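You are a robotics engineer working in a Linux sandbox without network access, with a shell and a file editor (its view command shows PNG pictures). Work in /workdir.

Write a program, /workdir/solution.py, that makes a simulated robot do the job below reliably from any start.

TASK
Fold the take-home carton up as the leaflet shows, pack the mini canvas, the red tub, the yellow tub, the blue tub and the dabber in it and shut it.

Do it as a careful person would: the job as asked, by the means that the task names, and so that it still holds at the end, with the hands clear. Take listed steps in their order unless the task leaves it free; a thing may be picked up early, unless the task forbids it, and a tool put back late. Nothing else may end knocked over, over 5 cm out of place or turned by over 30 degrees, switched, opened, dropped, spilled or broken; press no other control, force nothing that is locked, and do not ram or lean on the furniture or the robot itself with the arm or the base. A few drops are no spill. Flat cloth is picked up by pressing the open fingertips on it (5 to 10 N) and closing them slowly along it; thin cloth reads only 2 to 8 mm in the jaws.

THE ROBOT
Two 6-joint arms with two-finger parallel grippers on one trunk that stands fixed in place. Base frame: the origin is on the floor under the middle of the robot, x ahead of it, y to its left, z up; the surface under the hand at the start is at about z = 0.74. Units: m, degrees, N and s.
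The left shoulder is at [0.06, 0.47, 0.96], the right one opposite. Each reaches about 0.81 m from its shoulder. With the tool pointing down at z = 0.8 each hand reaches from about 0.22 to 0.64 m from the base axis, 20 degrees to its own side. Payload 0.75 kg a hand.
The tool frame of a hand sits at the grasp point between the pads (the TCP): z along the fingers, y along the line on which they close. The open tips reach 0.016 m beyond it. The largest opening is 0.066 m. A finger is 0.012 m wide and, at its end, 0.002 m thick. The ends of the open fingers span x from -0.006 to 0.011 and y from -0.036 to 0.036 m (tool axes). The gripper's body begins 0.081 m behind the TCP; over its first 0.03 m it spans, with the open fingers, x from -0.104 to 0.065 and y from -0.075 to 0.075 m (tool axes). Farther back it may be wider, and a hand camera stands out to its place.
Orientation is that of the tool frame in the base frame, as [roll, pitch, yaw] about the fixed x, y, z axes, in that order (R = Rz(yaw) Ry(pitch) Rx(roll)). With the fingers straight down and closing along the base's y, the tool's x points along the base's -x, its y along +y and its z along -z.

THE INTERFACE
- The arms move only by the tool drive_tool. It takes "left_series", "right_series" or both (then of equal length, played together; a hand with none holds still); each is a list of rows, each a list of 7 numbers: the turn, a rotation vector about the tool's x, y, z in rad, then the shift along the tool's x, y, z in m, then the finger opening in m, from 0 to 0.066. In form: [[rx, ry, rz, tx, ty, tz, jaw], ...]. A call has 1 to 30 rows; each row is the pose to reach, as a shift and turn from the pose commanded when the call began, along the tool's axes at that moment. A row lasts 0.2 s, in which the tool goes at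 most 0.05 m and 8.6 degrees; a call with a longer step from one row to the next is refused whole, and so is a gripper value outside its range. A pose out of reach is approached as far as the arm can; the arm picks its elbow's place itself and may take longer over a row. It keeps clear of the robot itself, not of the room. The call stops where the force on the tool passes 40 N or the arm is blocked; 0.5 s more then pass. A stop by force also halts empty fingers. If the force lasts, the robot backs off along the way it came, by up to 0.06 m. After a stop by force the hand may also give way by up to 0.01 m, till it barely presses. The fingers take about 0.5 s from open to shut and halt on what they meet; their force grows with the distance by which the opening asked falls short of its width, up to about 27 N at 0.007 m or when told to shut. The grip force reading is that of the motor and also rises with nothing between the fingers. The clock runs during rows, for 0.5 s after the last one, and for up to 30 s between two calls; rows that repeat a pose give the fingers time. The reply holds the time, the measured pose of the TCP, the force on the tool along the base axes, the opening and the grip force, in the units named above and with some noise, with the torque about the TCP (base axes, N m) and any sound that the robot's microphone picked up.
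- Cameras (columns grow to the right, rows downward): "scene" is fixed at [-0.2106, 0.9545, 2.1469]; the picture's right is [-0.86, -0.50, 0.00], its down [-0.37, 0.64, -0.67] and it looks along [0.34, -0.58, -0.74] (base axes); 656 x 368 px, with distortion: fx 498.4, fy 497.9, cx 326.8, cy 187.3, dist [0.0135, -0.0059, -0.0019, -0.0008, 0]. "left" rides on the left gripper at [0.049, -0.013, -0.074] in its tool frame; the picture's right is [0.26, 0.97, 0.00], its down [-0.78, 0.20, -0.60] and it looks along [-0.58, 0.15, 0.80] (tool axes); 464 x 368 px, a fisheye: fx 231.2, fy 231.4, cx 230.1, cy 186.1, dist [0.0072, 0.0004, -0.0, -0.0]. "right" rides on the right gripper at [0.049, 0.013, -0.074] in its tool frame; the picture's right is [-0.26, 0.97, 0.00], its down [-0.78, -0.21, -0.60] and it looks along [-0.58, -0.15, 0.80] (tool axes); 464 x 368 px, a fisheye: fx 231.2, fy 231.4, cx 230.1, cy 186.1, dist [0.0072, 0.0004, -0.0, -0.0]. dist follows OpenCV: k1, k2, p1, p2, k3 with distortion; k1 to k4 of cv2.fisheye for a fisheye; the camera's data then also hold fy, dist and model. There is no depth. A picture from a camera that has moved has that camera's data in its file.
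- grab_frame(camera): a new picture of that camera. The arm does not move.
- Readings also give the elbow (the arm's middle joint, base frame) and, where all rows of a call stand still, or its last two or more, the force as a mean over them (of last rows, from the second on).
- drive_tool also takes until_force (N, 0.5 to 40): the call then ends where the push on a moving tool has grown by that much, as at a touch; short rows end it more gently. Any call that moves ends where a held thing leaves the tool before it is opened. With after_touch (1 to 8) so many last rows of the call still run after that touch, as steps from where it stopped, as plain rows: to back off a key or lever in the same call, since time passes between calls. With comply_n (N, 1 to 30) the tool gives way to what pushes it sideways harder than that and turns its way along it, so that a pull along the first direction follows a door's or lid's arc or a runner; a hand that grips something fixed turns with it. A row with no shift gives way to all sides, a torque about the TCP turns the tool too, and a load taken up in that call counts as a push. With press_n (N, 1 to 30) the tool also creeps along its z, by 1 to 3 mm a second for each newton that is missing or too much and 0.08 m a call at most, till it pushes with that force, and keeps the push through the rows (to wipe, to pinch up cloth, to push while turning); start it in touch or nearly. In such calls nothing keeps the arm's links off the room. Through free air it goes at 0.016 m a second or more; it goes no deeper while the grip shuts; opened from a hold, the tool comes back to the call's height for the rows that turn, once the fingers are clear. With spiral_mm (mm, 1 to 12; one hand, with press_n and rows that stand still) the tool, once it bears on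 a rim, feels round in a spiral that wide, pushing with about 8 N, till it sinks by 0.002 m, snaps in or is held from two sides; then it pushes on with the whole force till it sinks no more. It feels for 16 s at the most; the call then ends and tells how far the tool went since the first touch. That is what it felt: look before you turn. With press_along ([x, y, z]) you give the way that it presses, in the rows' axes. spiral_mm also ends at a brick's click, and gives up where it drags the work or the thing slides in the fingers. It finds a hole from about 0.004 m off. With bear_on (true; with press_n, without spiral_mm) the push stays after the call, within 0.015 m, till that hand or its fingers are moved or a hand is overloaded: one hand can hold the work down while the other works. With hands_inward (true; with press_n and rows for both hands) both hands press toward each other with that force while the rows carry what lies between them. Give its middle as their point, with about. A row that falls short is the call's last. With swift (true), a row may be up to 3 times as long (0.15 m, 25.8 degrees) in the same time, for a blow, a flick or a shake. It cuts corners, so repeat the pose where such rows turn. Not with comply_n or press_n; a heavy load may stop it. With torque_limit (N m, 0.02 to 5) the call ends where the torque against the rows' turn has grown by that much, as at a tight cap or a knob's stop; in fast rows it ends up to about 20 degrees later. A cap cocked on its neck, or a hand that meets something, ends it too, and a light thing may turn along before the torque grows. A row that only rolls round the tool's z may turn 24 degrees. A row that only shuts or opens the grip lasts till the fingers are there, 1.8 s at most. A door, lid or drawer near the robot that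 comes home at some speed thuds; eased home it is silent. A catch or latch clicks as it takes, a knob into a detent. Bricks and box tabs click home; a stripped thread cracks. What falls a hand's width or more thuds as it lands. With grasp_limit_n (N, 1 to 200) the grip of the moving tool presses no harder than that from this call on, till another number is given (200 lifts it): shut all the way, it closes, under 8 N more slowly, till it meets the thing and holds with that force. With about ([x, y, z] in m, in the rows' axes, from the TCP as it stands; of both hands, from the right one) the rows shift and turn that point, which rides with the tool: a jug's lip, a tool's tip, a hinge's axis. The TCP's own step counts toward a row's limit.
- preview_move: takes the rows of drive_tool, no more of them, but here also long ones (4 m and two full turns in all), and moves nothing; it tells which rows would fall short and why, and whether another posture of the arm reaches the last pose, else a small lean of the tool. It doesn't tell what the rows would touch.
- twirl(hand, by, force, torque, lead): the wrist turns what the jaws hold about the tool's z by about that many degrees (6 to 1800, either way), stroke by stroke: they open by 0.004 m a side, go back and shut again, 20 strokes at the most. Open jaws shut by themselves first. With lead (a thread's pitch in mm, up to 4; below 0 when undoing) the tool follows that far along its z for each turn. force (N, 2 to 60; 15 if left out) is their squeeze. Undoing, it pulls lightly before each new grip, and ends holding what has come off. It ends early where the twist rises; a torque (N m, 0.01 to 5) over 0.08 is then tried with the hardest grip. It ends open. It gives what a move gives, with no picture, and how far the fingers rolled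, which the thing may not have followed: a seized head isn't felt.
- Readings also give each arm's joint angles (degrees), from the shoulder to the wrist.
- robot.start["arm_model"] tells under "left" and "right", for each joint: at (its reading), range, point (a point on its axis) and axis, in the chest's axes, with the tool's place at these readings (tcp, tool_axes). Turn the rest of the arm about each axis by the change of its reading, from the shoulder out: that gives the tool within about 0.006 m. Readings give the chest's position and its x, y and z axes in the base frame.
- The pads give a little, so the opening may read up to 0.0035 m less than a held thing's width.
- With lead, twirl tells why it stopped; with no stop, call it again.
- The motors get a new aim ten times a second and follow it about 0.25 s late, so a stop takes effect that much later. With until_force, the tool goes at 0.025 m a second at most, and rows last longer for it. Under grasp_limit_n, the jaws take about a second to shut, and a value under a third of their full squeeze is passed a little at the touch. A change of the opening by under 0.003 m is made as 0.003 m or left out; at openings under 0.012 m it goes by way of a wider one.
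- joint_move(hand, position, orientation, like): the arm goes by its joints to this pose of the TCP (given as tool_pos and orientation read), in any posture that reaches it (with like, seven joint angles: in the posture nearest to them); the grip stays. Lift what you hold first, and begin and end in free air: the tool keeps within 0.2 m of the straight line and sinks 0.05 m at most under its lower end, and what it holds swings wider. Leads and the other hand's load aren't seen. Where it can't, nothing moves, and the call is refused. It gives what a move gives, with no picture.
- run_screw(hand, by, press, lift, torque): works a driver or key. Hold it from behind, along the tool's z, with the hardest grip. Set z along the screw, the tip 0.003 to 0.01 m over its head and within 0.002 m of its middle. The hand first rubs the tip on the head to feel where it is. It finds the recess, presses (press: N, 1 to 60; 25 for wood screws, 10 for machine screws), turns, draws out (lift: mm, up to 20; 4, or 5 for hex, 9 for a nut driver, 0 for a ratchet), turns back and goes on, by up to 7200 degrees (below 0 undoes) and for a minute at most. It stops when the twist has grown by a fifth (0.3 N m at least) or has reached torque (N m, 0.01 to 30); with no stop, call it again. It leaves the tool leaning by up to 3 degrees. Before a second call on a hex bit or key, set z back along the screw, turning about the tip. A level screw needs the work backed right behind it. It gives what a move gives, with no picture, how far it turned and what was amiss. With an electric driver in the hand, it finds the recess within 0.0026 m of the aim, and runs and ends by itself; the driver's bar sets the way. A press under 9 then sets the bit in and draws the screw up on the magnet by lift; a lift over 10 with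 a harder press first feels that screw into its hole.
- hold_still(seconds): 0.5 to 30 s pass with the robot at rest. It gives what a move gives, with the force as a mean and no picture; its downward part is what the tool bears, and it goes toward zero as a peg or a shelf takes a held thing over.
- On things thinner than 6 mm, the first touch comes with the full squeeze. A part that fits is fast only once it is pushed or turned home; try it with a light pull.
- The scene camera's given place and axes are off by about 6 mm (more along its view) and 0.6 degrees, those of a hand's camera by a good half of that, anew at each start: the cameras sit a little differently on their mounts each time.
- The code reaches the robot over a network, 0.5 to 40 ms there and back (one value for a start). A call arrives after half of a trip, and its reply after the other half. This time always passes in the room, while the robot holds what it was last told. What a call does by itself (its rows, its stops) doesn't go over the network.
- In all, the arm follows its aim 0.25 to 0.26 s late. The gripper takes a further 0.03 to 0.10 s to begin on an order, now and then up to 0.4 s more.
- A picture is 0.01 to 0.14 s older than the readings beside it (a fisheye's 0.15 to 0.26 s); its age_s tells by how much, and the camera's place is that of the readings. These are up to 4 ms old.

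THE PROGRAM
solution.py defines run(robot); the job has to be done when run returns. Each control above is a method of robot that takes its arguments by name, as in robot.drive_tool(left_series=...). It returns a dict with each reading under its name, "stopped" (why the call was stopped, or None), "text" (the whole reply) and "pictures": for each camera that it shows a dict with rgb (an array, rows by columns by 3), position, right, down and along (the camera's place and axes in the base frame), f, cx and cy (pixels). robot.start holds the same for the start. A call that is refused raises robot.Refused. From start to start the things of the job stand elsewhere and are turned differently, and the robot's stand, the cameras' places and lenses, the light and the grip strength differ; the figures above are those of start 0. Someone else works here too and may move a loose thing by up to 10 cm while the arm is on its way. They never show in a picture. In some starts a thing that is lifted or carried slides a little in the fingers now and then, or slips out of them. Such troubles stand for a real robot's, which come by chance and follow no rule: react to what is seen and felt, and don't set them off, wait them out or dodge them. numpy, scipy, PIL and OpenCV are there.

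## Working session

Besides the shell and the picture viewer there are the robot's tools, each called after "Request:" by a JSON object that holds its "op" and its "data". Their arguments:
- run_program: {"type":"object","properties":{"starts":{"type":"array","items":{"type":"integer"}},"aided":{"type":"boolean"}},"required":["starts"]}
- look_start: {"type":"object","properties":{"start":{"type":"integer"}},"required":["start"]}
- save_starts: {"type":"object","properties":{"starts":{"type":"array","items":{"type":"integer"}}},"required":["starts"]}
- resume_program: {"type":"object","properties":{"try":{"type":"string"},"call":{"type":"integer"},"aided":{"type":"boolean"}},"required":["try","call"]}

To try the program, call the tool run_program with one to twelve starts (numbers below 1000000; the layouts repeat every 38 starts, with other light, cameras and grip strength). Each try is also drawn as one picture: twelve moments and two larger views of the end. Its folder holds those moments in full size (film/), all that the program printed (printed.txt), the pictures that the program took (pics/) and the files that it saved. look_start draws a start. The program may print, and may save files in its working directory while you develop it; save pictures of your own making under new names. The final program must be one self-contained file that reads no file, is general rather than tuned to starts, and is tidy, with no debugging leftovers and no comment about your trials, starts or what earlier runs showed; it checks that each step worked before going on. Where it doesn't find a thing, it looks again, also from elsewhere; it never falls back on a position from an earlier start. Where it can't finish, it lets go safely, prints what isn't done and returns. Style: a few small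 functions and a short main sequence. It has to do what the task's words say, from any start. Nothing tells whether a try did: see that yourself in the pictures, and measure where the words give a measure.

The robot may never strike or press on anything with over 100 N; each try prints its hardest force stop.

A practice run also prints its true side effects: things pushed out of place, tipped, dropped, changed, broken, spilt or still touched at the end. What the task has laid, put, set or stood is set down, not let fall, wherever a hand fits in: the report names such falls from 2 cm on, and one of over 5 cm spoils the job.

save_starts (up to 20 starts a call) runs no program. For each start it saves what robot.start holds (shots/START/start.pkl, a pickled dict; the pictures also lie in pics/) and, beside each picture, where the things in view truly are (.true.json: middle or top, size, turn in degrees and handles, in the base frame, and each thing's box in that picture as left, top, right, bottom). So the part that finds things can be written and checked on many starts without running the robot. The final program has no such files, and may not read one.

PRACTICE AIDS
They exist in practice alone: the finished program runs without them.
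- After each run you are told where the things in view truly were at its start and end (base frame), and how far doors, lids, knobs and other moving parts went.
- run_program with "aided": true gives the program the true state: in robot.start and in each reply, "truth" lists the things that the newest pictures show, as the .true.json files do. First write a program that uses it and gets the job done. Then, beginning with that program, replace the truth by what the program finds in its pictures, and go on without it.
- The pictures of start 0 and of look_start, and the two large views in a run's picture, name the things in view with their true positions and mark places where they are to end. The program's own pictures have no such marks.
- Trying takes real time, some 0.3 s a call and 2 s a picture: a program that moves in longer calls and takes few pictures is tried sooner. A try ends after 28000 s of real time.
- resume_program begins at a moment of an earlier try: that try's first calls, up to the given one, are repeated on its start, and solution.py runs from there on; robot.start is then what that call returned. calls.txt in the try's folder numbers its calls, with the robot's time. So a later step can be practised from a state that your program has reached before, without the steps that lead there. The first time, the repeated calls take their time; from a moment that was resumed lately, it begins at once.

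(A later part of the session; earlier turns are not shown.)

```bash
cd /workdir; cat src/09_fold.py
```

```text
# ---------------------------------------------------------------- Folding
# Each action first plans and yields its score; only if it is taken further does it move the arms. Before it touches the
# carton it tells the rig which crease angles it may leave behind.

CREASE_MOMENT = 170.
OVERBEND = dict(side=149, front=141, wing=172, flap=114)


def moment(angle, rest):
    """What it takes, in N mm, to hold a crease at an angle."""
    return CREASE_MOMENT * np.clip((angle - rest) / (14 + max(rest, 0) / 1.5), 0, 1)


def span(name):
    return SPAN[name.rstrip('LR')]


def expect(rig, name, *angles, **others):
    rig.outcomes = [{name: angle, **others} for angle in angles]


def moved(move, row, push=STILL):
    return move @ row[0], row[1], move[:3, :3] @ row[2] + push


def swung(rig, name, row, angle):
    """A row carried round a crease that lies on the table."""
    carton = rig.belief.carton()
    point, turn = apply(carton, PANELS[name][1]), rot(carton[:3, :3] @ PANELS[name][2], angle)
    return moved(pose(turn, point - turn @ point), row)


def grip_row(st, radius, gap=0., clear=0.):
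    """The fingers on both faces of a standing flap."""
    angle = st.rig.angle(st.name)
    p = (radius + clear) * way(angle)
    return st.row(0, p.real, p.imag - 1.4, gap, angle - 90)


def slide(rig, target):
    """Puts a fingertip into two opposite notches of the flat blank, and takes it over the table between them."""
    notches = {'left': ('back', -104, 54.5, 8.5, 17), 'right': ('front', 94.6, 57.7, 13, 9)}

    def row(st, out, height, force=0.):
        _, along, seat, dx, dy = notches[st.hand]
        k = st.along / along
        return st.row(0, seat + out * dx, height, 0, y=k * out * dy, push=-force * np.array([0.84, 0.54 * k, 1]))

    def stance(hand, k, beside=()):
        def path(st): return [moved(m, row(st, 0.5, 0)) for m in (np.eye(4), target @ inv(rig.belief.carton()))]
        st = choose(rig, hand, notches[hand][0], path, [k * notches[hand][1]], (0, -12, -24, -34), (-30, -15, 0, 15, 30), 0.08, beside)
        before, after = (apply(T, TIP)[0] - rig.near_edge for T, _, _ in path(st))
        st.score -= 30 * (before < 0.01 and after > max(-0.01, before))
        return st, path(st)

    pairs = [(right, stance('left', k, rows)[0]) for k in (1, -1) for right, rows in [stance('right', k)]]
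    both = max(pairs, key=lambda pair: min(st.score for st in pair))
    yield min(st.score for st in both) if max(rig.belief.angles().values()) < 25 else -np.inf
    approach(rig, {st: (row(st, 1, 0), 50) for st in both})
    rig.enter({st.hand: row(st, 1, 10) for st in both}, 0.003)
    rig.outcomes = [{}]
    rig.drive({st.hand: [row(st, 1, -2.8, 0.5), row(st, 0.5, -2.8, 1.5), row(st, 0, -2.8, 2)] for st in both})
    move = target @ inv(rig.belief.carton())
    drag = {hand: unit((move @ rig.wanted(hand) - rig.wanted(hand))[:3, 3]) for hand in HANDS}
    rig.drive({st.hand: [moved(move, row(st, 0, -2.8, 2), drag[st.hand])] for st in both}, 0.012, 2.5)
    rig.belief = rig.belief.placed(target)
    rig.drive({st.hand: [moved(move, row(st, *at)) for at in ((0.25, -1), (0.7, 4), (0.7, 15))] for st in both})


def carry(rig, target):
    """Takes the carton by a standing side and draws it over the table."""
    def path(st):
        move, held = target @ inv(rig.belief.carton()), grip_row(st, 26)
        over = [moved(raised(m, 3), held) for m in (np.eye(4), move)] + [moved(move, held)]
        return [grip_row(st, 26, 30)], [held] * 2, over, [moved(move, grip_row(st, 26, 30, clear)) for clear in (0, 40)]

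    st = max((choose(rig, hand, name, lambda st: sum(path(st), []), [along], cost=0.05) for name in ('sideL', 'sideR') if rig.angle(name) > 55
              for hand, along in (('right', 20), ('left', 45))), key=lambda st: st.score)
    yield st.score
    approach(rig, {st: (path(st)[0][0], 40)})
    first, grip, over, off = path(st)
    st.enter(first[0])
    rig.outcomes = [{}]
    rig.drive({st.hand: grip}, grasp_limit_n=16)
    rig.drive({st.hand: over}, 0.015, 3)
    rig.belief = rig.belief.placed(target)
    rig.drive({st.hand: off})


def free_edge(rig, name):
    """How far a flap's free edge is from its crease, and at what angle. The front wall's is that of its lip."""
    parts = ('front', 'top', 'inner') if name == 'front' else (name,)
    edge = sum(span(part) * way(rig.angle(*parts[:k + 1])) for k, part in enumerate(parts))
    return abs(edge), np.angle(edge, deg=True)


def edge_row(st, angle, overlap=0., inward=0., up=0., down=0., back=0., lift=0.):
    """The outer finger against a flap's cut edge, with the tip by overlap below it. inward and up push in the flap's axes."""
    edge = (free_edge(st.rig, st.name)[0] - 1.4j) * way(max(0, angle))
    push = (-inward + 1j * up) * way(angle) - 1j * down
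    x = edge.real + back + overlap * np.tan(np.radians(max(-12, angle - 90)))
    return st.row(1, x, edge.imag - 1.4 - overlap + lift, 62, push=np.array([push.real, 0, push.imag]))


def start_flap(rig, name, hand, alongs, hold):
    """Lifts a flat flap by the friction of a fingertip on its cut edge, so that it stays a little off the table."""
    length = free_edge(rig, name)[0]
    push = np.clip(370 / length, 5.5, 8.5) + rig.tried['start_flap'] % 3

    def rise(st, *angles): return [edge_row(st, angle, 0, push, moment(angle, 0) / length) for angle in angles]

    team = Team(rig, hand, name, lambda st: rise(st, 0, 22, 45), alongs, hold, tilts=(-7,), leans=(-16, -8, 0, 8, 16), cost=0.5)
    yield team.score
    st = team.worker
    team.begin(edge_row(st, 0, back=5, lift=5), reading=29)
    st.enter(edge_row(st, 0, back=7, lift=6))
    st.look()
    st.enter(edge_row(st, 0, back=5, lift=4))
    expect(rig, name, 2, 10, 20)
    team.work([edge_row(st, 0, down=down, back=back) for down, back in ((3.5, 4), (7, 3))])
    team.work([edge_row(st, 0, 0, share * push, 0, 7, back) for share, back in ((0, -1), (0.7, 0), (1, 0), (1, 0))], tag='edge')
    team.work([edge_row(st, 0, 0, push, 0, 3.5)] + rise(st, 1, 4, 9, 16, 24, 33, 42, 44, 44), tag='up')
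    team.work([edge_row(st, 25, 0, 0.7 * push), edge_row(st, 18, back=4), edge_row(st, 18, back=14)])


def scoop(rig, name, hand, alongs, hold):
    """Gets under a started flap's edge and stands it up."""
    team = Team(rig, hand, name, lambda st: [edge_row(st, angle, angle / 8) for angle in (0, 45, 98)], alongs, hold,
                tilts=(-7,), leans=(-25, -16, -8, 0, 8, 16, 25), cost=0.3)
    yield min(team.score, next(lay(rig, name, hand, alongs, hold))) if name == 'sideR' else team.score
    st, (length, start) = team.worker, free_edge(rig, name)
    under = np.clip(length * sind(start) - 1, 0, 13)

    def at(angle, load=1., more=0., **place):
        inward = np.interp(angle, [25, 45, 70, 90], [7, 5, 2, 0]) * (48 / length) ** 0.5 + more
        return edge_row(st, angle, np.interp(angle, [52, 85], [under, 13]), load * inward, load * moment(angle, start) / length, **place)

    team.begin(at(start, 0, back=5, lift=5))
    st.enter(at(start, 0, back=6, lift=3))
    expect(rig, name, start, 14, 28, 45, 58)
    team.work([at(start, 0, back=4), at(start, 0, back=-1), at(start), at(start + 2), at(start + 6)], tag='edge')
    more = 0.
    for angles in np.array_split(steps(start + 11, max(start + 20, 56), 6), 2):
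        more = np.clip(more + 0.6 * (norm(team.arm.push) - 1.8 * team.arm.grip), -1, 4)
        team.work([at(angle, more=more) for angle in angles], tag='scoop')
    team.work([at(angle) for angle in (*steps(angles[-1] + 7, 98, 8), 98)], 4, tag='scoop')
    rig.wait(1.5)
    team.work([st.row(1, 12, length - 6, 62), st.row(1, length / 2, length + 14, 62), st.row(1, length + 8, length + 10, 62)])


def lay(rig, name, hand, alongs, hold):
    """Presses a raised flap over with the back of the shut fingers, so far that it springs back to where it is wanted."""
    length, top = span(name), min(172, OVERBEND[name.rstrip('LR')] + 3 * min(3, rig.tried['lay']))

    def path(st, start):
        def at(angle, load=1., back=0., lift=0.):
            tilt = np.clip((angle - 80) / 2, max(st.tilt, -12), 18)
            face = max(angle, 112 + tilt)
            p = (length - 1.4j) * way(angle) - np.interp(angle, [90, 130], [17, 9]) * way(face) + 2.2 * sind(face)
            force = load * moment(angle, start) / length / cosd(face - angle) * np.interp(angle, [125, 135], [1, 1.25])
            return st.row(-1, p.real + back, p.imag - 1.4 + lift, 0, tilt - st.tilt, force * np.array([-sind(face), 0, cosd(face)]))
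        return at(start, 0, 8), [at(angle) for angle in (*steps(start, top, 11), top)], [at(0.8 * top, 0.4), at(0.58 * top, 0), at(0.52 * top, 0, 6, 25)]

    team = Team(rig, hand, name, lambda st: path(st, 50)[1], alongs, hold, tilts=(-10, 0))
    yield team.score
    team.begin(path(team.worker, rig.angle(name))[0])
    first, over, back = path(team.worker, rig.angle(name))
    team.worker.enter(first)
    ears = {ear + name[-1]: -13 for ear in ('fear', 'bear') if name.startswith('side')}
    expect(rig, name, 8, 45, 63, 83, 96, **ears)
    team.work(over, 4, tag='lay')
    rig.wait(3.5)
    team.work(back)


def fold_ear(rig, name, hand, height=21):
    """The inner finger walks an ear round its crease. A back ear is then squeezed against its side wall, to clear the back wall's way;
    a front ear is left to spring against the front wall."""
    side, squeezes = 'side' + name[-1], 4 * (name.startswith('bear') or rig.tried['fold_ear'] > 1)
    along = 93.3 if name.startswith('bear') else -93.3
    on = Y * np.sign(along) * (1 if name[-1] == 'R' else -1)

    def path(st):
        wall, start = rig.angle(side), rig.angle(name)
        up, out = np.array([cosd(wall), 0, sind(wall)]), np.array([sind(wall), 0, -cosd(wall)])

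        def at(angle, load=1., lift=0.):
            radius, face = np.interp(angle, [0, 70, 130], [47, 39, 37]), cosd(angle) * out + sind(angle) * on
            p = (height + lift) * up + radius * (cosd(angle) * on - sind(angle) * out) + face * (1.4 + st.bulge(-1, -face, 44 - height))
            force = -load * 0.3 * moment(angle, start) / radius * (face if angle < 95 else 1.3 * on)
            return st.row(-1, p[0], p[2] - 1.4, np.clip(4 - p @ out + np.interp(angle, [70, 110], [15, 0]), 12, 66), push=force, y=p[1])

        inside = height * up - 5 * out
        pinch = [st.row(-1, inside[0], inside[2] - 1.4, 7, y=-31 * on[1], jaw=0)] * 2 if squeezes else []
        return [at(start - 14, 0)] + [at(angle) for angle in steps(start, 135, 13)], pinch, [at(135, 0.7), at(110, 0.3), at(68, 0), at(62, 0, 35)]

    def prop(st): return 1.4 + st.bulge(1, X, 46 / cosd(st.lean)) - 47 * cosd(84)

    team = Team(rig, hand, side, lambda st: sum(path(st)[:2], []), [along], (side, [-k * along for k in (0.6, 0.35, 0.8)], prop), (0, -15, 12),
                tilts=(-15, -8, 0), leans=(-42, *LEANS, 42))
    yield team.score
    team.begin(path(team.worker)[0][0])
    around, pinch, back = path(team.worker)
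    team.worker.enter(around[0])
    expect(rig, name, -8, 20, 45, 68, 88, **{side: rig.angle(side)})
    team.work(around[1:], 6, tag=name)
    for _ in range(squeezes):
        team.work(pinch, grasp_limit_n=16, tag='pinch')
        if team.arm.gap < 0.002 or team.arm.grip > 12:
            break
    rig.wait(1.5)
    team.work(back)


def crease_lip(rig):
    """Takes the lip of the half raised front wall by its faces, pushes the wall down on the table by it and bends it over."""
    def path(st):
        def at(wall, lip, gap=0., clear=0., down=0., tilt=None):
            p = (SPAN['front'] - 2) * way(wall) + clear * way(wall + lip)
            return st.row(0, p.real, p.imag - 1.4, gap, (wall + lip - 90 if tilt is None else tilt) - st.tilt, -down * Z)
        wall, lip, end = rig.angle('front'), rig.angle('top', 'inner'), st.tilt + 90
        first = max(wall + lip, 60)
        around = [at(wall, lip, 50, clear, tilt=first - 90) for clear in (64, 0)]
        bend = [at(angle, first - angle, down=4) for angle in np.linspace(wall, 8, 5)] + [at(7, angle - 7, down=5) for angle in np.linspace(first, end, 5)]
        return (around, [at(wall, lip, tilt=first - 90)] * 2, bend,
                [at(8, 0.7 * end, down=4)] + [at(32, 0.52 * end, *off) for off in ((0, 0), (44, 0), (44, 58))])

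    st = max((choose(rig, hand, 'front', lambda st: sum(path(st), []), [0], (26, 18), (0, -8, 8, -18, 18)) for hand in HANDS), key=lambda st: st.score)
    yield st.score
    approach(rig, {st: (path(st)[0][0], 10)})
    (over, first), grip, bend, off = path(st)
    st.enter(over)
    st.enter(first)
    rig.outcomes = [dict(front=front, top=top, inner=inner) for front, top, inner in ((16, 52, 2), (16, 28, 2), (16, 75, 2), (38, 52, 2), (40, 5, 2))]
    rig.drive({st.hand: grip}, grasp_limit_n=14)
    rig.state('grip', st.hand) #dev
    rig.drive({st.hand: bend[:5]})
    rig.state('down', st.hand) #dev
    rig.drive({st.hand: bend[5:]})
    rig.state('bend', st.hand) #dev
    rig.wait(3)
    rig.drive({st.hand: off})


def raised_row(row, mm):
    return raised(row[0], mm), *row[1:]


def lip_row(st, wall, lip, overlap, tilt, gap, inward=0., down=0., back=0.):
    """The inner fingertip on the outside of what hangs on a wall (the front's lip or the lid), by overlap short of its end.
    The outer one stands by gap behind the wall; with no gap the fingers are shut."""
    top, length = (SPAN['top'], SPAN['inner']) if st.name == 'front' else (0, SPAN['lid'])
    edge, slope = SPAN[st.name] * way(wall) + top * way(wall + lip / 2) + (length - 1.4j) * way(wall + lip), max(wall + lip, 112 + tilt)
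    p = edge - min(overlap, (edge.imag - 2) / max(sind(slope), 0.01)) * way(slope) + back
    gap = 0 if gap is None else np.clip(gap + (1.4 + (p * way(-wall)).imag) / sind(wall - tilt), 0, 64)
    return st.row(-1, p.real, p.imag - 1.4, gap, tilt, np.array([-inward, 0, -down]))


# Arguments of lip_row: wall, lip, overlap, tilt, gap, inward, down.
RAISE = [(30, 20, 22, -45, None, 0.5, 0), (55, 12, 22, -45, None, 0.5, 0), (72, 10, 30, -48, None, 0.5, 0), (78, 10, 100, -50, None, 1, 0),
         (80, 10, 158, -50, None, 2, 0), (89, 10, 162, -50, None, 3, 0)]
AJAR = 66
TRAY = dict.fromkeys(('sideL', 'sideR', 'fearL', 'fearR', 'front', 'top', 'inner'), 90)
CLOSED = dict.fromkeys(('bearL', 'bearR', 'back', 'lid', 'wingL', 'wingR', 'flap'), 90)


def wall_row(st, angle, load=1., back=0.):
    """The shut fingers behind the top of the front wall."""
    top = (SPAN['front'] - 1.4j) * way(angle)
    p = top - min(11, top.imag - 2) * way(max(angle, 66)) + back
    force = load * moment(angle, st.rig.angle('front')) / 42 * 1j * way(max(angle, 55))
    return st.row(-1, p.real, p.imag - 1.4, 0, -46, np.array([force.real, 0, force.imag]))


def roll_path(st):
    """The inner finger turns the lip over and presses the ears down with it, which stands the sides up. The outer one jams them
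    with the wall, so that the lip can let the ears spring back. Then the inner one rolls the lip down and hooks its edge."""
    def at(wall, lip, gap=0, jam=0., load=1., back=0.):
        overlap, tilt, inward, down = (np.interp(wall + lip, [100, 148, 170, 197, 215], column)
                                       for column in ([19, 19, 21, 25, 17], [-44, -56, -42, -18, -6], [1, 3, 0, 0, 1], [0, 1.5, 4, 7, 6]))
        return lip_row(st, wall, lip, overlap, tilt, gap, load * max(jam, inward), load * down, back)

    wall, lip = max(32, st.rig.angle('front')), st.rig.angle('top', 'inner')
    if lip < 135:
        rows = [at(wall, lip, 30, 0, 0, back) for back in (-12j * way(wall + lip), 0)]
        rows += [at(angle, lip + more, gap) for angle, more, gap in ((58, 8, 26), (68, 14, 18), (76, 16, 9), (82, 14, 0), (86, 12, 0)) if angle > wall]
        rows += [at(87, angle) for angle in (82, 96, 98) if angle > lip + 18]
        rows += [at(90, angle, 0, jam) for angle, jam in ((90, 9), (80, 10), (64, 10), (64, 10), (80, 9), (93, 6), (108, 3), (125, 0)) if angle > lip]
    else:
        rows = [st.row(-1, -38, z, 50) for z in (60, 28)]
    return rows + [st.row(-1, -29.6, z, 31, push=np.array([-1, 0, -down]), jaw=30) for z, down in ((20, 6), (10, 6), (1, 4), (0, 3))]


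def roll_front(rig):
    """Stands the front wall up, rolls it over the ears and squeezes it till its tabs click into their slots."""
    team = Team(rig, 'right', 'front', roll_path, [0], ('front', [0, -20, 20, -40, 40], 150), later=TRAY, leans=(-18, -8, 0, 8))
    yield team.score
    st, arm = team.worker, team.arm
    def astride(z, gap, down=0.): return st.row(0, -3.4, z, gap, push=-down * Z)
    def squeeze(jaw): team.work([st.row(1, 1.4, 0, max(9.6, arm.gap * 1000 - 3), push=-2 * Z, jaw=jaw)] * 2, grasp_limit_n=200, tag=f'jaw {jaw:.1f}')

    team.begin(roll_path(st)[0])
    if rig.angle('front') < 32:
        wall, lip = rig.angle('front'), dict(top=rig.angle('top'), inner=rig.angle('inner'))
        rig.drive({st.hand: [raised_row(wall_row(st, wall, 0, 40), 40)]})
        st.enter(wall_row(st, wall, 0, 14))
        expect(rig, 'front', 16, 30, 44, **lip)
        team.work([wall_row(st, angle) for angle in (*steps(wall, 88, 10), 88)], 4, tag='wall')
        rig.wait(2)
        team.work([wall_row(st, 60, 0), wall_row(st, 45, 0, 15), raised_row(wall_row(st, 45, 0, 20), 50)])
        st.look(guesses=rig.outcomes, shift=0.005)
    first, *over = roll_path(st)
    st.enter(first)
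    rig.outcomes = [TRAY] + [dict(zip(('front', 'top', 'inner'), angles)) for angles in ((80, 75, 65), (60, 60, 45), (50, 40, 20), (30, 15, 8), (10, 0, 0))]
    team.work(over, 2, tag='over')
    team.work([st.row(1, 1.4, 0, jaw, push=-2 * Z) for jaw in (25, 20, 16)], tag='pinch')
    while arm.gap > 0.0091 and arm.jaw > 0.002:
        squeeze(arm.jaw * 1000 - 3.1)
    for jaw in min(8.6, arm.gap * 1000) + np.array([0.4, -2.8, 0.4]):
        squeeze(jaw)
    team.work([astride(0, 14, 2), astride(0, 24, 2), astride(4, 24), astride(50, 30), astride(85, 66)], tag='up')
    st.look(guesses=rig.outcomes, shift=0.005)
    if rig.angle('front', 'top', 'inner') > 250:
        st.enter(astride(58, 0))
        team.work([astride(49, 0, 4)])
        bear(rig, st.hand, 30)
        team.work([astride(50, 0), astride(60, 0)])


def lift_lid(rig, top=56):
    """Takes the lid's flap and lifts the lid by it, pulling it straight, so that it stays off the table."""
    def path(st):
        grip = grip_row(st, 20)
        up = [swung(rig, 'back', (*grip[:2], 2.5 * st.frame[:3, 0]), angle) for angle in (*np.linspace(4, top, 9), 0.7 * top, 0.4 * top)]
        return [grip_row(st, 20, 30, 45), grip_row(st, 20, 30)], [grip] * 2, up, [swung(rig, 'back', grip_row(st, 20, 34, clear), 0.4 * top) for clear in (0, 0, 50)]

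    team = Team(rig, 'left', 'flap', lambda st: sum(path(st), []), [0], ('sideL', [-30, -10], 91))
    yield team.score
    team.begin(path(team.worker)[0][0], 10, 18)
    around, grip, up, off = path(team.worker)
    for row in around:
        team.worker.enter(row)
    rig.outcomes = [dict(back=back, lid=lid, flap=rig.angle('flap')) for back, lid in ((0, 0), (10, -2), (5, 12), (20, 0))]
    team.work(grip, grasp_limit_n=12, tag='grip')
    team.work(up, tag='lid')
    team.work(off)


def lid_path(st):
    """The shut fingers get under the lid's end, slide down to its crease as it rises, and press the back wall against its ears."""
    wall, lid = st.rig.angle('back'), st.rig.angle('lid')
    if wall + lid > 86:
        return [lip_row(st, wall, lid, 170, -48, None, back=32)] + [lip_row(st, angle, lid + 4, 170, -48, None, 3) for angle in steps(wall, 90, 10)[1:]]
    behind_flap = 18 + SPAN['flap'] * max(0, cosd(wall + lid + st.rig.angle('flap')))
    rows = [lip_row(st, wall, lid, 22, -45, None, back=back) for back in (behind_flap, 0)]
    return rows + [lip_row(st, *row) for row in RAISE if row[0] + row[1] > wall + lid + 2]


def raise_back(rig):
    """Stands the back wall up against its ears, and lets it come back as far as it will."""
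    team = Team(rig, 'left', 'back', lid_path, [0], ('sideL', [-30, -10], 91), later=dict(back=90, lid=30), leans=(0, *LEANS))
    yield team.score
    st = team.worker
    team.begin(lid_path(st)[0], 50, 18)
    first, *rows = lid_path(st)
    st.enter(first)
    rig.outcomes = [dict(back=back, lid=lid) for back, lid in ((46, 2), (35, 18), (36, 0), (20, 15), (8, 35), (10, 0))]
    team.work(rows, 3, tag='raise')
    rig.wait(2.5)
    team.work([lip_row(st, *at, -45, None) for at in ((80, 8, 150), (72, 8, 80), (55, 6, 40))] + [st.row(-1, 190, 170, 0, -45), st.row(-1, 190, 240, 0, -35)])


def lid_row(st, lid, down=0., inward=0., clear=0., tilt=-37., gap=64):
    """The inner fingertip on the lid, and the outer one behind the back wall."""
    p = 46.6j + (min(54, 50 / sind(lid)) - 1.4j) * way(90 + lid) + clear * (1 + 1j)
    return st.row(-1, p.real, p.imag, gap, tilt, np.array([-inward, 0, -down]))


def before_wall(st, x, z=38, gap=0):
    return st.row(1, x, z, gap, -45)


def watching(st):
    """A row from which the hand's camera sees the whole front of the carton."""
    T, jaw, push = before_wall(st, 70, 90, 66)
    return shifted(T, 0.05 * T[:3, 0]), jaw, push


def tuck_row(st, lid, flap, push=0., down=0.):
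    """The back of the shut fingers on the outside of the lid's flap."""
    p = SPAN['lid'] * way(90 - lid) - 193 + 46.6j + (30 + 3.5j) * way(90 - lid - flap)
    return st.row(1, p.real, p.imag, 0, -34, np.array([-push, 0, -down]))


def tuck(rig, front, back):
    """The right hand presses the flap in and takes it down behind the front wall, while the left one backs the carton."""
    lid, rest = rig.angle('back', 'lid') - 90, rig.angle('flap')
    front.enter(tuck_row(front, lid, rest - 22))
    rig.state('first', 'right', 'left') #dev
    for part in ([(lid, rest, 0, 0), (lid, 85, 2.5, 0), (lid, 100, 4, 0)], [(max(lid, 73), 114, 7, 0.5)], [(78, 112, 7.5, 1), (81, 109, 7.5, 2), (82, 108, 6, 3)]):
        rig.drive({'right': [tuck_row(front, *at) for at in part], 'left': [lid_row(back, AJAR + at[0] - lid, 3 + at[3], at[2]) for at in part]}, 0.012)
        for arm in rig.arm.values():
            arm.catch_up(0.5, 1)
        rig.state('tuck', 'right', 'left', both=1) #dev
    rig.drive({'right': [tuck_row(front, 82, 104, 3, 3)] * 2, 'left': [lid_row(back, 86, 9, 3)] * 2})
    rig.state('tuck', 'right', 'left', both=1) #dev
    rig.drive({'right': [before_wall(front, -7, 52), before_wall(front, 10, 62), watching(front)], 'left': [lid_row(back, 84, 5, push) for push in (3, 1, 0)]})
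    rig.state('in', 'right', 'left') #dev


def shut(rig, _):
    """The left hand swings the lid over, while the right one backs the carton; the flap is tucked in, and the lid pressed home.
    The flap springs against the front wall, and that keeps the lid shut."""
    def swing(st):
        lid = np.clip(rig.angle('lid') + 10, 38, AJAR)
        over = [lip_row(st, 90, lid - 8, 145, -46, None, 2.5, 1)]
        astride = [lid_row(st, lid, 2.5, 2, tilt=lid - 83, gap=gap) for gap in (0, 64)]
        return lid_path(st) + over + astride + [lid_row(st, angle, 3, 1.5, tilt=tilt) for angle, tilt in np.linspace((lid, lid - 83), (AJAR, -37), 4)[1:]]

    def look(*guesses):
        rig.belief = rig.belief.guessing(dict(back=89), 1).guessing(dict(flap=rest), 3)
        rig.check(*HANDS, guesses=guesses, shift=0.004)
        for st in (front, back):
            st.locate(rig.belief.frames())

    leans = (0, -8, 8, -18, 18)
    front = choose(rig, 'right', 'front', lambda st: [before_wall(st, 2), watching(st), tuck_row(st, AJAR, 50), tuck_row(st, 83, 108, 9)], [0], leans=leans)
    back = choose(rig, 'left', 'back', lambda st: swing(st) + [lid_row(st, 90, 10)], [0], leans=leans, later=CLOSED)
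    yield min(front.score, back.score)
    approach(rig, {front: (before_wall(front, 8), 40), back: (swing(back)[0], 50)})
    (first, *rows), rest = swing(back), rig.angle('flap')
    rig.enter({'right': before_wall(front, 8), 'left': first})
    front.enter(before_wall(front, 2.5))
    rig.outcomes = [CLOSED] + [dict(back=wall, lid=lid, flap=rest) for wall, lid in ((88, 82), (72, 70), (52, 52), (48, 35), (44, 12))]
    for k in range(0, len(rows), 3):
        rig.drive({'left': rows[k:k + 3]})
        rig.state('swing', 'left', 'right') #dev
        if (rig.tool('left') - rig.wanted('left'))[2, 3] > 0.012:
            rig.drive({'left': [lid_row(back, 40, clear=clear) for clear in (0, 10, 40)]})
            raise Upset('the lid is blocked')
        rig.arm['left'].catch_up(0.4, 1)
    rig.drive({'right': [before_wall(front, 25), watching(front)], 'left': [lid_row(back, AJAR, 3.5)] * 2})
    look(*(dict(lid=AJAR + more) for more in (-14, -7, 0, 7, 15)))
    mark(rig, 'ajar') #dev
    if 52 < rig.angle('lid') < 77:
        tuck(rig, front, back)
        look(dict(lid=85, flap=92), dict(lid=77, flap=85), dict(lid=80, flap=50))
    if rig.angle('lid', 'flap') > 160:
        rig.drive({'left': [lid_row(back, 90, 6), lid_row(back, 90, 10)]})
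        rig.state('home', 'left') #dev
        rig.wait(5)
    rig.drive({'left': [lid_row(back, min(88, rig.angle('lid')), clear=clear) for clear in (3, 15, 45)]})
    rig.state('off', 'left') #dev
```

```bash
cd /workdir; tail -c 2500 solution.py | head -30; cat dev/lab2.py
```

```text
    for hand, camera in g.camera.items(): camera.tint = table_tint([view for view in views if view.hand == hand])
    g.adopt(views, [g.belief])

VAR = [(0, 7, 0, .55), (0, 7, 1, .55), (0, 3.5, 1, .55), (3.5, 7, 0, .75), (3.5, 7, 1, .75), (3.5, 3.5, 1, .75)]
BR = [.55]
def brace(row, force): return -force * Z - BR[0] * row[2] * [1, 1, 0]
def edge_lab(rig, name):
    hand, along, beside, inside = FLAPS[name]
    length = free_edge(rig, name)[0]; push = np.clip(370 / length, 5.5, 8.5)
    def rise(st, *angles): return [edge_row(st, angle, 0, push, moment(angle, 0) / length) for angle in angles]
    team = Team(rig, hand, name, lambda st: rise(st, 0, 22, 45), [along], (name, along + np.array(beside), inside), tilts=(-7,), leans=(-16, -8, 0, 8, 16), cost=0.5)
    yield team.score
    st = team.worker
    team.begin(edge_row(st, 0, back=5, lift=5), reading=29)
    print(' holder', round(team.force, 1), team.holder.rig.arm[team.holder.hand].force.round())
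    p0 = push
    for _ in range(3):
        if not TODO: break
        k = TODO.pop(0); more, down, slow, BR[0] = VAR[k]; push = p0 + more
        st.enter(edge_row(st, 0, back=7, lift=6))
        st.look(shift=0.004)
        st.enter(edge_row(st, 0, back=5, lift=4))
        expect(rig, name, 2, 10)
        print('VAR', name, k)
        team.work([edge_row(st, 0, down=d, back=back) for d, back in ((down / 2, 4), (down, 3))], tag='down')
        team.work([edge_row(st, 0, 0, share * push, 0, down, back) for share, back in ((0, -1), (0.7, 0), (1, 0), (1, 0))], tag='edge')
        if slow:
            team.work([edge_row(st, 0, 0, push, 0, d) for d in steps(down, 0, 1.2)[1:]], tag='ease')
            team.work(rise(st, .3, .6, 1, 1.4, 1.9, 2.5, 3.3, 4.5, 6, 8, 11, 14, 17, 17), tag='up')
        else:


# ================================================================ development harness
import builtins, pickle, traceback
np.set_printoptions(suppress=True, linewidth=200)
SIM = globals().get('SIM'); OPT = globals().get('OPT', {})
if not SIM:
    _LOG = open('log.txt', 'w')
    def print(*a): builtins.print(*a, file=_LOG); _LOG.flush()
NICE = {'left side':'sideL','right side':'sideR','left front ear':'fearL','right front ear':'fearR','left back ear':'bearL','right back ear':'bearR','front wall':'front','wall top':'top','inner wall':'inner','back wall':'back','lid':'lid','lid flap':'flap','left lid wing':'wingL','right lid wing':'wingR'}
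VIEW = dict(az=-100, el=15, width=.45)
def _bel(b): return {k: v for k, v in b.__dict__.items() if k not in ('debug', 'views')}
def _revive(cls, d): o = cls.__new__(cls); o.__dict__.update(d); return o
class Counted:
    def __init__(s, robot, n=0): s._r = robot; s.n = n; s.start = robot.start; s.Refused = robot.Refused; s.rig = None; s.states = {}; s.clock = 0
    def __getattr__(s, name):
        def call(**kw):
            s.n += 1; r = getattr(s._r, name)(**kw); s.clock = r.get('clock', s.clock)
            if s.rig: s.rig.note(r)
            if name == 'grab_frame' and s.rig: s.rig.seen.update(s.rig.fresh)
            return r
        return call
class Lab(Rig):
    def __init__(s, robot):
        s.truth = {}; s.fresh = set(); s.seen = set(); s.said = {}; s.moan = None; s.step = 0; s.last_fit = ''; super().__init__(robot); s.note(robot.start); robot.rig = s
    def note(s, r):
        if r.get('truth'): s.fresh = set()
        for t in r.get('truth') or []:
            n = t['name'].replace('take-home ', '').replace('carton ', ''); n = NICE.get(n, n); s.truth[n] = t; s.fresh.add(n)
    def take(s, r):
        super().take(r)
        extra = [l for l in r['text'].split('\n') if l and not l.startswith(('left_', 'right_', 'clock', 'chest', 'stops so far', 'left joints', 'right joints'))]
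        if extra or r['stopped']:
            m = ' '.join(extra or [r['stopped']]).replace(', approached as far as the arm can', '').replace('(the readings are from after the stop)', '').replace('the commanded pose is now the measured one', '')[:170]; key = ''.join(c for c in m if c.isalpha())
            if key != s.moan: print('   !!', s.robot.n, m)
            s.moan = key
        if SIM and SIM.hits: print('   !! hits', s.robot.n, SIM.hits); SIM.hits = {}
    def views(s, hands):
        s.seen = set(); return super().views(hands)
    def keep(s, views, beliefs, tag):
        if SIM: return OPT.get('looks') and SIM.frames.extend(cv2.resize(v.rgb, OPT['view']['size']) for v in views)
        pics = [dict(cam=v.hand, jpg=cv2.imencode('.png', v.rgb)[1], read=v.read, q=v.q, gap=s.arm[v.hand].gap, camera=v.camera.__dict__) for v in views]
        pickle.dump(dict(n=s.robot.n, tag=tag, doing=s.doing, pics=pics, beliefs=[_bel(b) for b in beliefs], truth={n: s.truth[n] for n in s.seen}), open('log.pkl', 'ab'))
    def really(s, name, view):
        s.keep([view], [s.belief], name); t = s.truth.get(name) if name in s.seen else None
        return f"true {t['centre']} {t['yaw']}" if t else ''
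    def errors(s, b):
        out = {n: b.angles()[n] - s.truth[n]['now'] for n in HINGES if n in s.seen}
        if 'carton' in s.seen:
            t = s.truth['carton']; C = b.carton(); out.update(mm=1000 * norm(C[:2, 3] - t['centre'][:2]), yaw=yaw_of(C) - t['yaw'])
        return out
    def told(s, views, beliefs, best):
        s.keep(views, beliefs, 'look'); e = s.errors(best)
        print(f" see {s.robot.n} {''.join(v.hand[0] for v in views)} {best.share:.2f} {best.fits}", ' '.join(f'{n}{v:+.0f}' for n, v in e.items() if abs(v) > (3.5 if n != 'mm' else 7)))
        if best.share > .5:
            wrong = {n: s.truth[n]['now'] for n in HINGES if abs(e.get(n, 0)) > 20}
            if wrong or e.get('mm', 0) > 25: print('WRONG', s.robot.n, {n: round(v) for n, v in e.items() if abs(v) > 20})
            if wrong and OPT.get('mend'): best.__dict__.update({k: v for k, v in best.guessing(wrong, 3).__dict__.items() if k in 'xP'})
    def report(s):
        a = s.belief.angles(); C = s.belief.carton(); was = s.__dict__.setdefault('reported', {}); out = []
        for n in HINGES:
            t = s.truth.get(n, {}).get('now', np.nan) if n in s.seen else np.nan
            if abs(a[n] - was.get(n, 0)) > 4 or abs(a[n] - t) > 6: out.append(f'{n}={a[n]:.0f}({t:.0f})'); was[n] = a[n]
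        print(f'  -> {s.robot.n} t={s.robot.clock:.0f}', C[:2, 3].round(3), round(yaw_of(C)), *out)
    def state(s, tag, *hands, view=None, both=0):
        if not OPT.get('log', 1): return
        C = s.belief.carton(); out = f' #{s.robot.n} {tag}'
        for h in hands:
            a = s.arm[h]
            if h != hands[0] and not both: out += f' | hold {norm(a.force):.0f}'; continue
            out += f" | {h[0]} {(apply(inv(C) @ s.tool(h), TIP) * 1000).round(0)} e{(C[:3, :3].T @ (a.read - a.goal)[:3, 3] * 1000).round(0)} F{(C[:3, :3].T @ a.force).round(0)} gap {a.gap * 1000:.1f}/{a.grip:.0f}"
        new = {n: s.truth[n]['now'] for n in HINGES if n in s.fresh and abs(s.truth[n]['now'] - s.said.get(n, 0)) > 1.6}; s.said.update(new)
        t = s.truth.get('carton'); out += ' | ' + ' '.join(f'{n}={v:.0f}' for n, v in new.items()) + (f" | {t['centre']} {t['yaw']} {t['tilt']}" if t else '')
        print(out.replace('. ', ' ').replace('.]', ']').replace('  ', ' ').replace('[ ', '['))
        if SIM and OPT.get('touch'): print('      ', SIM.touch())
        if SIM and OPT.get('view'): SIM.view(**{**VIEW, **OPT['view']}, tag=tag)
def mark(g, step):
    late = not isinstance(step, str) and g.robot.clock > OPT.get('until', 1e9)
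    if not isinstance(step, str): g.step = [any(x is step for x in st) for st in STAGES].index(True); step = step.name
    if OPT.get('upto') == step or late: raise KeyboardInterrupt
    print(f'== mark {g.robot.n} {step}')
    d = {k: v for k, v in g.__dict__.items() if k not in ('robot', 'arm', 'belief', 'camera', 'bars')}
    d['done'] = [(x.what, x.name) for x, v in g.bars.items() if v == x.keep]
    d.update(arm={h: dict(a.__dict__, load=a.load and tuple(a.load)) for h, a in g.arm.items()}, camera={h: c.__dict__ for h, c in g.camera.items()}, belief=_bel(g.belief))
    if SIM: return pickle.dump((SIM.state(), pickle.dumps(d)), open(f"/workdir/scratch/marks/{OPT.get('id', 'a')}{g.robot.n}.pkl", 'wb'))
    g.robot.states[g.robot.n] = pickle.dumps(d); pickle.dump(g.robot.states, open('states.pkl', 'wb'))
def _rig(r):
    st = globals().get('RESUME')
    if not st: return Lab(r)
    d = pickle.loads(st[1]); g = _revive(Lab, d); g.arm = {h: _revive(Arm, dict(a, load=a['load'] and Load(*a['load']))) for h, a in d['arm'].items()}
    g.camera = {h: _revive(Camera, c) for h, c in d['camera'].items()}; g.belief = _revive(Belief, dict(d['belief'], views=None)); g.robot = r; r.rig = g; r.n = st[0]
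    g.bars = {x: x.keep for st in STAGES for x in st if (x.what, x.name) in d.get('done', [])}
    return g
def run(robot):
    g = _rig(Counted(robot))
    try:
        if 'main' in globals(): main(g)
        else:
            if not globals().get('RESUME'):
                if SIM and OPT.get('first'):
                    g.step = [any(x.name == OPT['first'] for x in st) for st in STAGES].index(True); setup(g)
                    g.bars = {x: -99 for x in itertools.takewhile(lambda x: x.name != OPT['first'], STAGES[g.step])}
                else: survey(g)
            for k, stage in list(enumerate(STAGES))[g.step:]:
                if k: g.locked = TRAY
                if k == 3 and OPT.get('nopack'): continue
                work_through(g, [x for x in stage if g.bars.get(x) != -99]); print('DONE', k, round(g.robot.clock))
            print('FINISHED')
    except KeyboardInterrupt: mark(g, 'end'); return g
    except (GaveUp, Upset) as why: print('GAVEUP', why)
    except Exception: print('ERROR', traceback.format_exc())
    mark(g, 'end'); stand_back(g)
    if not SIM: g.robot.grab_frame(camera='scene')
    return g
def setup(g):
    t = g.truth['carton']; g.belief = g.belief.placed(on_table(*t['centre'][:2], t['yaw']), .003, 1).guessing({n: g.truth[n]['now'] for n in HINGES}, 2); g.near_edge = SIM.P['edge']
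    g.boards = [on_table(x, y, yaw + 90) for x, y, yaw in SIM.P['boards'] or []]
    views = views_from(g, STATIONS[1])
    for hand, camera in g.camera.items(): camera.tint = table_tint([view for view in views if view.hand == hand])
    g.adopt(views, [g.belief])
```

Request:
{"op": "run_program", "data": {"starts": [0,1,2,3,7,8,9,10,13,14,16,18], "aided": true}}

```text
start 0: the program ran to its end; ended at 324 s after 291 calls; force stops 1, the hardest at 40 N; side effects: none; picture: runs/042_start0/film.png
truly, at the start (base frame, m): take-home carton middle [0.484, -0.184, 0.741], turned 19.0 degrees; mini canvas middle [0.512, -0.541, 0.754], turned -134.0 degrees; take-home carton inside top [0.483, -0.182, 0.743], turned 19.0 degrees; red tub middle [0.449, 0.401, 0.756], turned -155.0 degrees; yellow tub middle [0.479, 0.336, 0.756], turned -115.0 degrees; blue tub middle [0.51, 0.27, 0.756], turned -75.0 degrees; dabber middle [0.433, -0.458, 0.754], turned -44.0 degrees; take-home carton left side middle [0.374, -0.221, 0.741], turned to 0.0 degrees (shut 90.0, open 0.0); take-home carton left front ear middle [0.413, -0.337, 0.741], turned to -0.0 degrees (shut 90.0, open 0.0); take-home carton front wall middle [0.522, -0.298, 0.741], turned to -0.0 degrees (shut 90.0, open 0.0); take-home carton left lid wing middle [0.307, 0.01, 0.741], turned to 0.0 degrees (shut 90.0, open 0.0); take-home carton wall top middle [0.531, -0.324, 0.741], turned to -0.0 degrees (shut 90.0, open 0.0); take-home carton left back ear middle [0.336, -0.107, 0.741], turned to 0.0 degrees (shut 90.0, open 0.0); take-home carton inner wall middle [0.539, -0.35, 0.741], turned to 0.0 degrees (shut 90.0, open 0.0); take-home carton lid flap middle [0.373,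 0.145, 0.741], turned to 0.0 degrees (shut 90.0, open 0.0); take-home carton lid middle [0.408, 0.04, 0.741], turned to 0.0 degrees (shut 90.0, open 0.0)
truly, at the end (base frame, m): take-home carton middle [0.375, -0.119, 0.742], turned 5.0 degrees; mini canvas middle [0.512, -0.541, 0.754], turned -134.0 degrees; take-home carton inside top [0.375, -0.117, 0.743], turned 5.0 degrees; red tub middle [0.449, 0.401, 0.756], turned -155.0 degrees; yellow tub middle [0.48, 0.336, 0.756], turned -115.0 degrees; blue tub middle [0.51, 0.27, 0.756], turned -75.0 degrees; dabber middle [0.433, -0.458, 0.754], turned -44.0 degrees; take-home carton inner wall middle [0.389, -0.293, 0.742], turned to 0.0 degrees (shut 90.0, open 0.0); take-home carton left front ear middle [0.27, -0.25, 0.743], turned to 0.0 degrees (shut 90.0, open 0.0); take-home carton wall top middle [0.387, -0.266, 0.742], turned to 0.0 degrees (shut 90.0, open 0.0); take-home carton lid flap middle [0.346, 0.228, 0.742], turned to 0.1 degrees (shut 90.0, open 0.0); take-home carton front wall middle [0.385, -0.239, 0.741], turned to 0.0 degrees (shut 90.0, open 0.0); tub board middle [0.49, 0.332, 0.749], turned -155.0 degrees; take-home carton left side middle [0.26, -0.128, 0.743], turned to 4.2 degrees (shut 90.0, open 0.0); take-home carton right front ear middle [0.5, -0.231, 0.742], turned to 0.0 degrees (shut 90.0, open 0.0); take-home carton lid middle [0.355, 0.117, 0.741], turned to 0.0 degrees (shut 90.0, open 0.0)
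truly, parts that move: take-home carton left side turns from 90 (shut) to 0 (open) degrees: 0 at the start, 0 to 17.5 on the way, 4.2 at the end; take-home carton left front ear turns from 90 (shut) to 0 (open) degrees: -0 at the start, -0 to 0.1 on the way, 0 at the end; take-home carton front wall turns from 90 (shut) to 0 (open) degrees: -0 at the start, -0 to 0.1 on the way, 0 at the end; take-home carton left lid wing turns from 90 (shut) to 0 (open) degrees: 0 at the start, 0 to 8 on the way, 0.5 at the end; take-home carton wall top turns from 90 (shut) to 0 (open) degrees: -0 at the start, -0 to -0 on the way, 0 at the end; take-home carton left back ear turns from 90 (shut) to 0 (open) degrees: 0 at the start, -0.1 to 0.1 on the way, -0 at the end; take-home carton inner wall turns from 90 (shut) to 0 (open) degrees: 0 at the start, 0 to 0 on the way, 0 at the end; take-home carton lid flap turns from 90 (shut) to 0 (open) degrees: 0 at the start, 0 to 0.1 on the way, 0.1 at the end

start 1: the program ran to its end; ended at 311 s after 279 calls; force stops 1, the hardest at 40 N; side effects: none; picture: runs/042_start1/film.png
truly, at the start (base frame, m): take-home carton middle [0.439, -0.062, 0.741], turned 16.0 degrees; mini canvas middle [0.466, -0.38, 0.754], turned 76.0 degrees; take-home carton inside top [0.439, -0.06, 0.743], turned 16.0 degrees; red tub middle [0.318, 0.373, 0.756], turned -61.0 degrees; yellow tub middle [0.381, 0.409, 0.756], turned -21.0 degrees; blue tub middle [0.443, 0.444, 0.756], turned 19.0 degrees; dabber middle [0.576, -0.412, 0.754], turned 166.0 degrees; take-home carton left front ear middle [0.361, -0.211, 0.741], turned to -0.0 degrees (shut 90.0, open 0.0); take-home carton front wall middle [0.472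, -0.178, 0.741], turned to -0.0 degrees (shut 90.0, open 0.0); take-home carton left side middle [0.328, -0.093, 0.741], turned to 0.0 degrees (shut 90.0, open 0.0); take-home carton wall top middle [0.479, -0.204, 0.741], turned to -0.0 degrees (shut 90.0, open 0.0); take-home carton inner wall middle [0.486, -0.23, 0.741], turned to 0.0 degrees (shut 90.0, open 0.0); take-home carton left lid wing middle [0.273, 0.141, 0.741], turned to 0.0 degrees (shut 90.0, open 0.0); take-home carton lid middle [0.376, 0.166, 0.741], turned to 0.0 degrees (shut 90.0, open 0.0); take-home carton left back ear middle [0.296, 0.023, 0.741], turned to 0.0 degrees (shut 90.0, open 0.0); take-home carton back wall middle [0.407, 0.055, 0.741], turned to -0.0 degrees (shut 90.0, open 0.0)
truly, at the end (base frame, m): take-home carton middle [0.394, -0.112, 0.742], turned 6.0 degrees; mini canvas middle [0.466, -0.38, 0.754], turned 76.0 degrees; take-home carton inside top [0.394, -0.11, 0.743], turned 6.0 degrees; red tub middle [0.318, 0.373, 0.756], turned -61.0 degrees; yellow tub middle [0.381, 0.409, 0.756], turned -21.0 degrees; blue tub middle [0.443, 0.444, 0.756], turned 19.0 degrees; dabber middle [0.576, -0.412, 0.754], turned 166.0 degrees; take-home carton left front ear middle [0.292, -0.245, 0.742], turned to 0.0 degrees (shut 90.0, open 0.0); take-home carton inner wall middle [0.412, -0.286, 0.742], turned to 0.0 degrees (shut 90.0, open 0.0); take-home carton lid flap middle [0.359, 0.234, 0.742], turned to 0.1 degrees (shut 90.0, open 0.0); tub board middle [0.384, 0.42, 0.749], turned -61.0 degrees; take-home carton wall top middle [0.409, -0.259, 0.742], turned to 0.0 degrees (shut 90.0, open 0.0); take-home carton front wall middle [0.407, -0.232, 0.742], turned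 to -0.0 degrees (shut 90.0, open 0.0); canvas board middle [0.524, -0.394, 0.749], turned 76.0 degrees; take-home carton left side middle [0.279, -0.123, 0.742], turned to -0.0 degrees (shut 90.0, open 0.0); take-home carton lid middle [0.37, 0.124, 0.742], turned to 0.0 degrees (shut 90.0, open 0.0)
truly, parts that move: take-home carton left front ear turns from 90 (shut) to 0 (open) degrees: -0 at the start, -0 to 0.1 on the way, 0 at the end; take-home carton front wall turns from 90 (shut) to 0 (open) degrees: -0 at the start, -0 to 0.1 on the way, -0 at the end; take-home carton left side turns from 90 (shut) to 0 (open) degrees: 0 at the start, 0 to 14.1 on the way, -0 at the end; take-home carton wall top turns from 90 (shut) to 0 (open) degrees: -0 at the start, -0 to -0 on the way, 0 at the end; take-home carton inner wall turns from 90 (shut) to 0 (open) degrees: 0 at the start, 0 to 0 on the way, 0 at the end; take-home carton left lid wing turns from 90 (shut) to 0 (open) degrees: 0 at the start, 0 to 19.6 on the way, 5.2 at the end; take-home carton lid turns from 90 (shut) to 0 (open) degrees: 0 at the start, 0 to 0 on the way, 0 at the end; take-home carton left back ear turns from 90 (shut) to 0 (open) degrees: 0 at the start, 0 to 0.1 on the way, 0.1 at the end

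start 2: the program ran to its end; ended at 225 s after 203 calls; force stops 0; side effects: none; picture: runs/042_start2/film.png
truly, at the start (base frame, m): take-home carton middle [0.442, -0.051, 0.741], turned -16.0 degrees; mini canvas middle [0.51, -0.366, 0.754], turned 70.0 degrees; take-home carton inside top [0.443, -0.049, 0.743], turned -16.0 degrees; red tub middle [0.523, 0.503, 0.756], turned 144.0 degrees; yellow tub middle [0.481, 0.445, 0.756], turned -176.0 degrees; blue tub middle [0.438, 0.387, 0.756], turned -136.0 degrees; dabber middle [0.617, -0.409, 0.754], turned 160.0 degrees; take-home carton left front ear middle [0.298, -0.137, 0.741], turned to -0.0 degrees (shut 90.0, open 0.0); take-home carton left side middle [0.331, -0.019, 0.741], turned to 0.0 degrees (shut 90.0, open 0.0); take-home carton front wall middle [0.409, -0.167, 0.741], turned to -0.0 degrees (shut 90.0, open 0.0); take-home carton wall top middle [0.402, -0.193, 0.741], turned to -0.0 degrees (shut 90.0, open 0.0); take-home carton inner wall middle [0.394, -0.219, 0.741], turned to 0.0 degrees (shut 90.0, open 0.0); take-home carton left back ear middle [0.364, 0.096, 0.741], turned to 0.0 degrees (shut 90.0, open 0.0); take-home carton left lid wing middle [0.406, 0.208, 0.741], turned to 0.0 degrees (shut 90.0, open 0.0); take-home carton back wall middle [0.475, 0.065, 0.741], turned to -0.0 degrees (shut 90.0, open 0.0); take-home carton right front ear middle [0.52, -0.2, 0.741], turned to -0.0 degrees (shut 90.0, open 0.0)
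truly, at the end (base frame, m): take-home carton middle [0.396, -0.091, 0.741], turned 3.0 degrees; mini canvas middle [0.508, -0.375, 0.754], turned 73.0 degrees; take-home carton inside top [0.396, -0.09, 0.743], turned 3.0 degrees; red tub middle [0.519, 0.503, 0.756], turned 139.0 degrees; yellow tub middle [0.472, 0.448, 0.756], turned 179.0 degrees; blue tub middle [0.425, 0.394, 0.756], turned -141.0 degrees; dabber middle [0.617, -0.413, 0.754], turned 163.0 degrees; take-home carton inner wall middle [0.406, -0.266, 0.742], turned to 0.0 degrees (shut 90.0, open 0.0); take-home carton lid flap middle [0.378, 0.255, 0.742], turned to 0.1 degrees (shut 90.0, open 0.0); take-home carton left front ear middle [0.288, -0.22, 0.746], turned to 0.0 degrees (shut 90.0, open 0.0); take-home carton wall top middle [0.404, -0.239, 0.742], turned to 0.0 degrees (shut 90.0, open 0.0); take-home carton front wall middle [0.403, -0.212, 0.742], turned to 0.0 degrees (shut 90.0, open 0.0); tub board middle [0.472, 0.437, 0.749], turned 139.0 degrees; take-home carton lid middle [0.384, 0.145, 0.741], turned to 0.0 degrees (shut 90.0, open 0.0); take-home carton left lid wing middle [0.278, 0.142, 0.742], turned to 0.5 degrees (shut 90.0, open 0.0); take-home carton right front ear middle [0.518, -0.207, 0.744], turned to -0.3 degrees (shut 90.0, open 0.0)
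truly, parts that move: take-home carton left front ear turns from 90 (shut) to 0 (open) degrees: -0 at the start, -0.8 to 0.1 on the way, 0 at the end; take-home carton left side turns from 90 (shut) to 0 (open) degrees: 0 at the start, 0 to 29.4 on the way, 10.3 at the end; take-home carton front wall turns from 90 (shut) to 0 (open) degrees: -0 at the start, -0 to 0.2 on the way, 0 at the end; take-home carton wall top turns from 90 (shut) to 0 (open) degrees: -0 at the start, -0 to -0 on the way, 0 at the end; take-home carton inner wall turns from 90 (shut) to 0 (open) degrees: 0 at the start, 0 to 0 on the way, 0 at the end; take-home carton left back ear turns from 90 (shut) to 0 (open) degrees: 0 at the start, 0 to 0.1 on the way, 0 at the end; take-home carton left lid wing turns from 90 (shut) to 0 (open) degrees: 0 at the start, 0 to 13.4 on the way, 0.5 at the end; take-home carton back wall turns from 90 (shut) to 0 (open) degrees: -0 at the start, -0 to -0 on the way, -0 at the end

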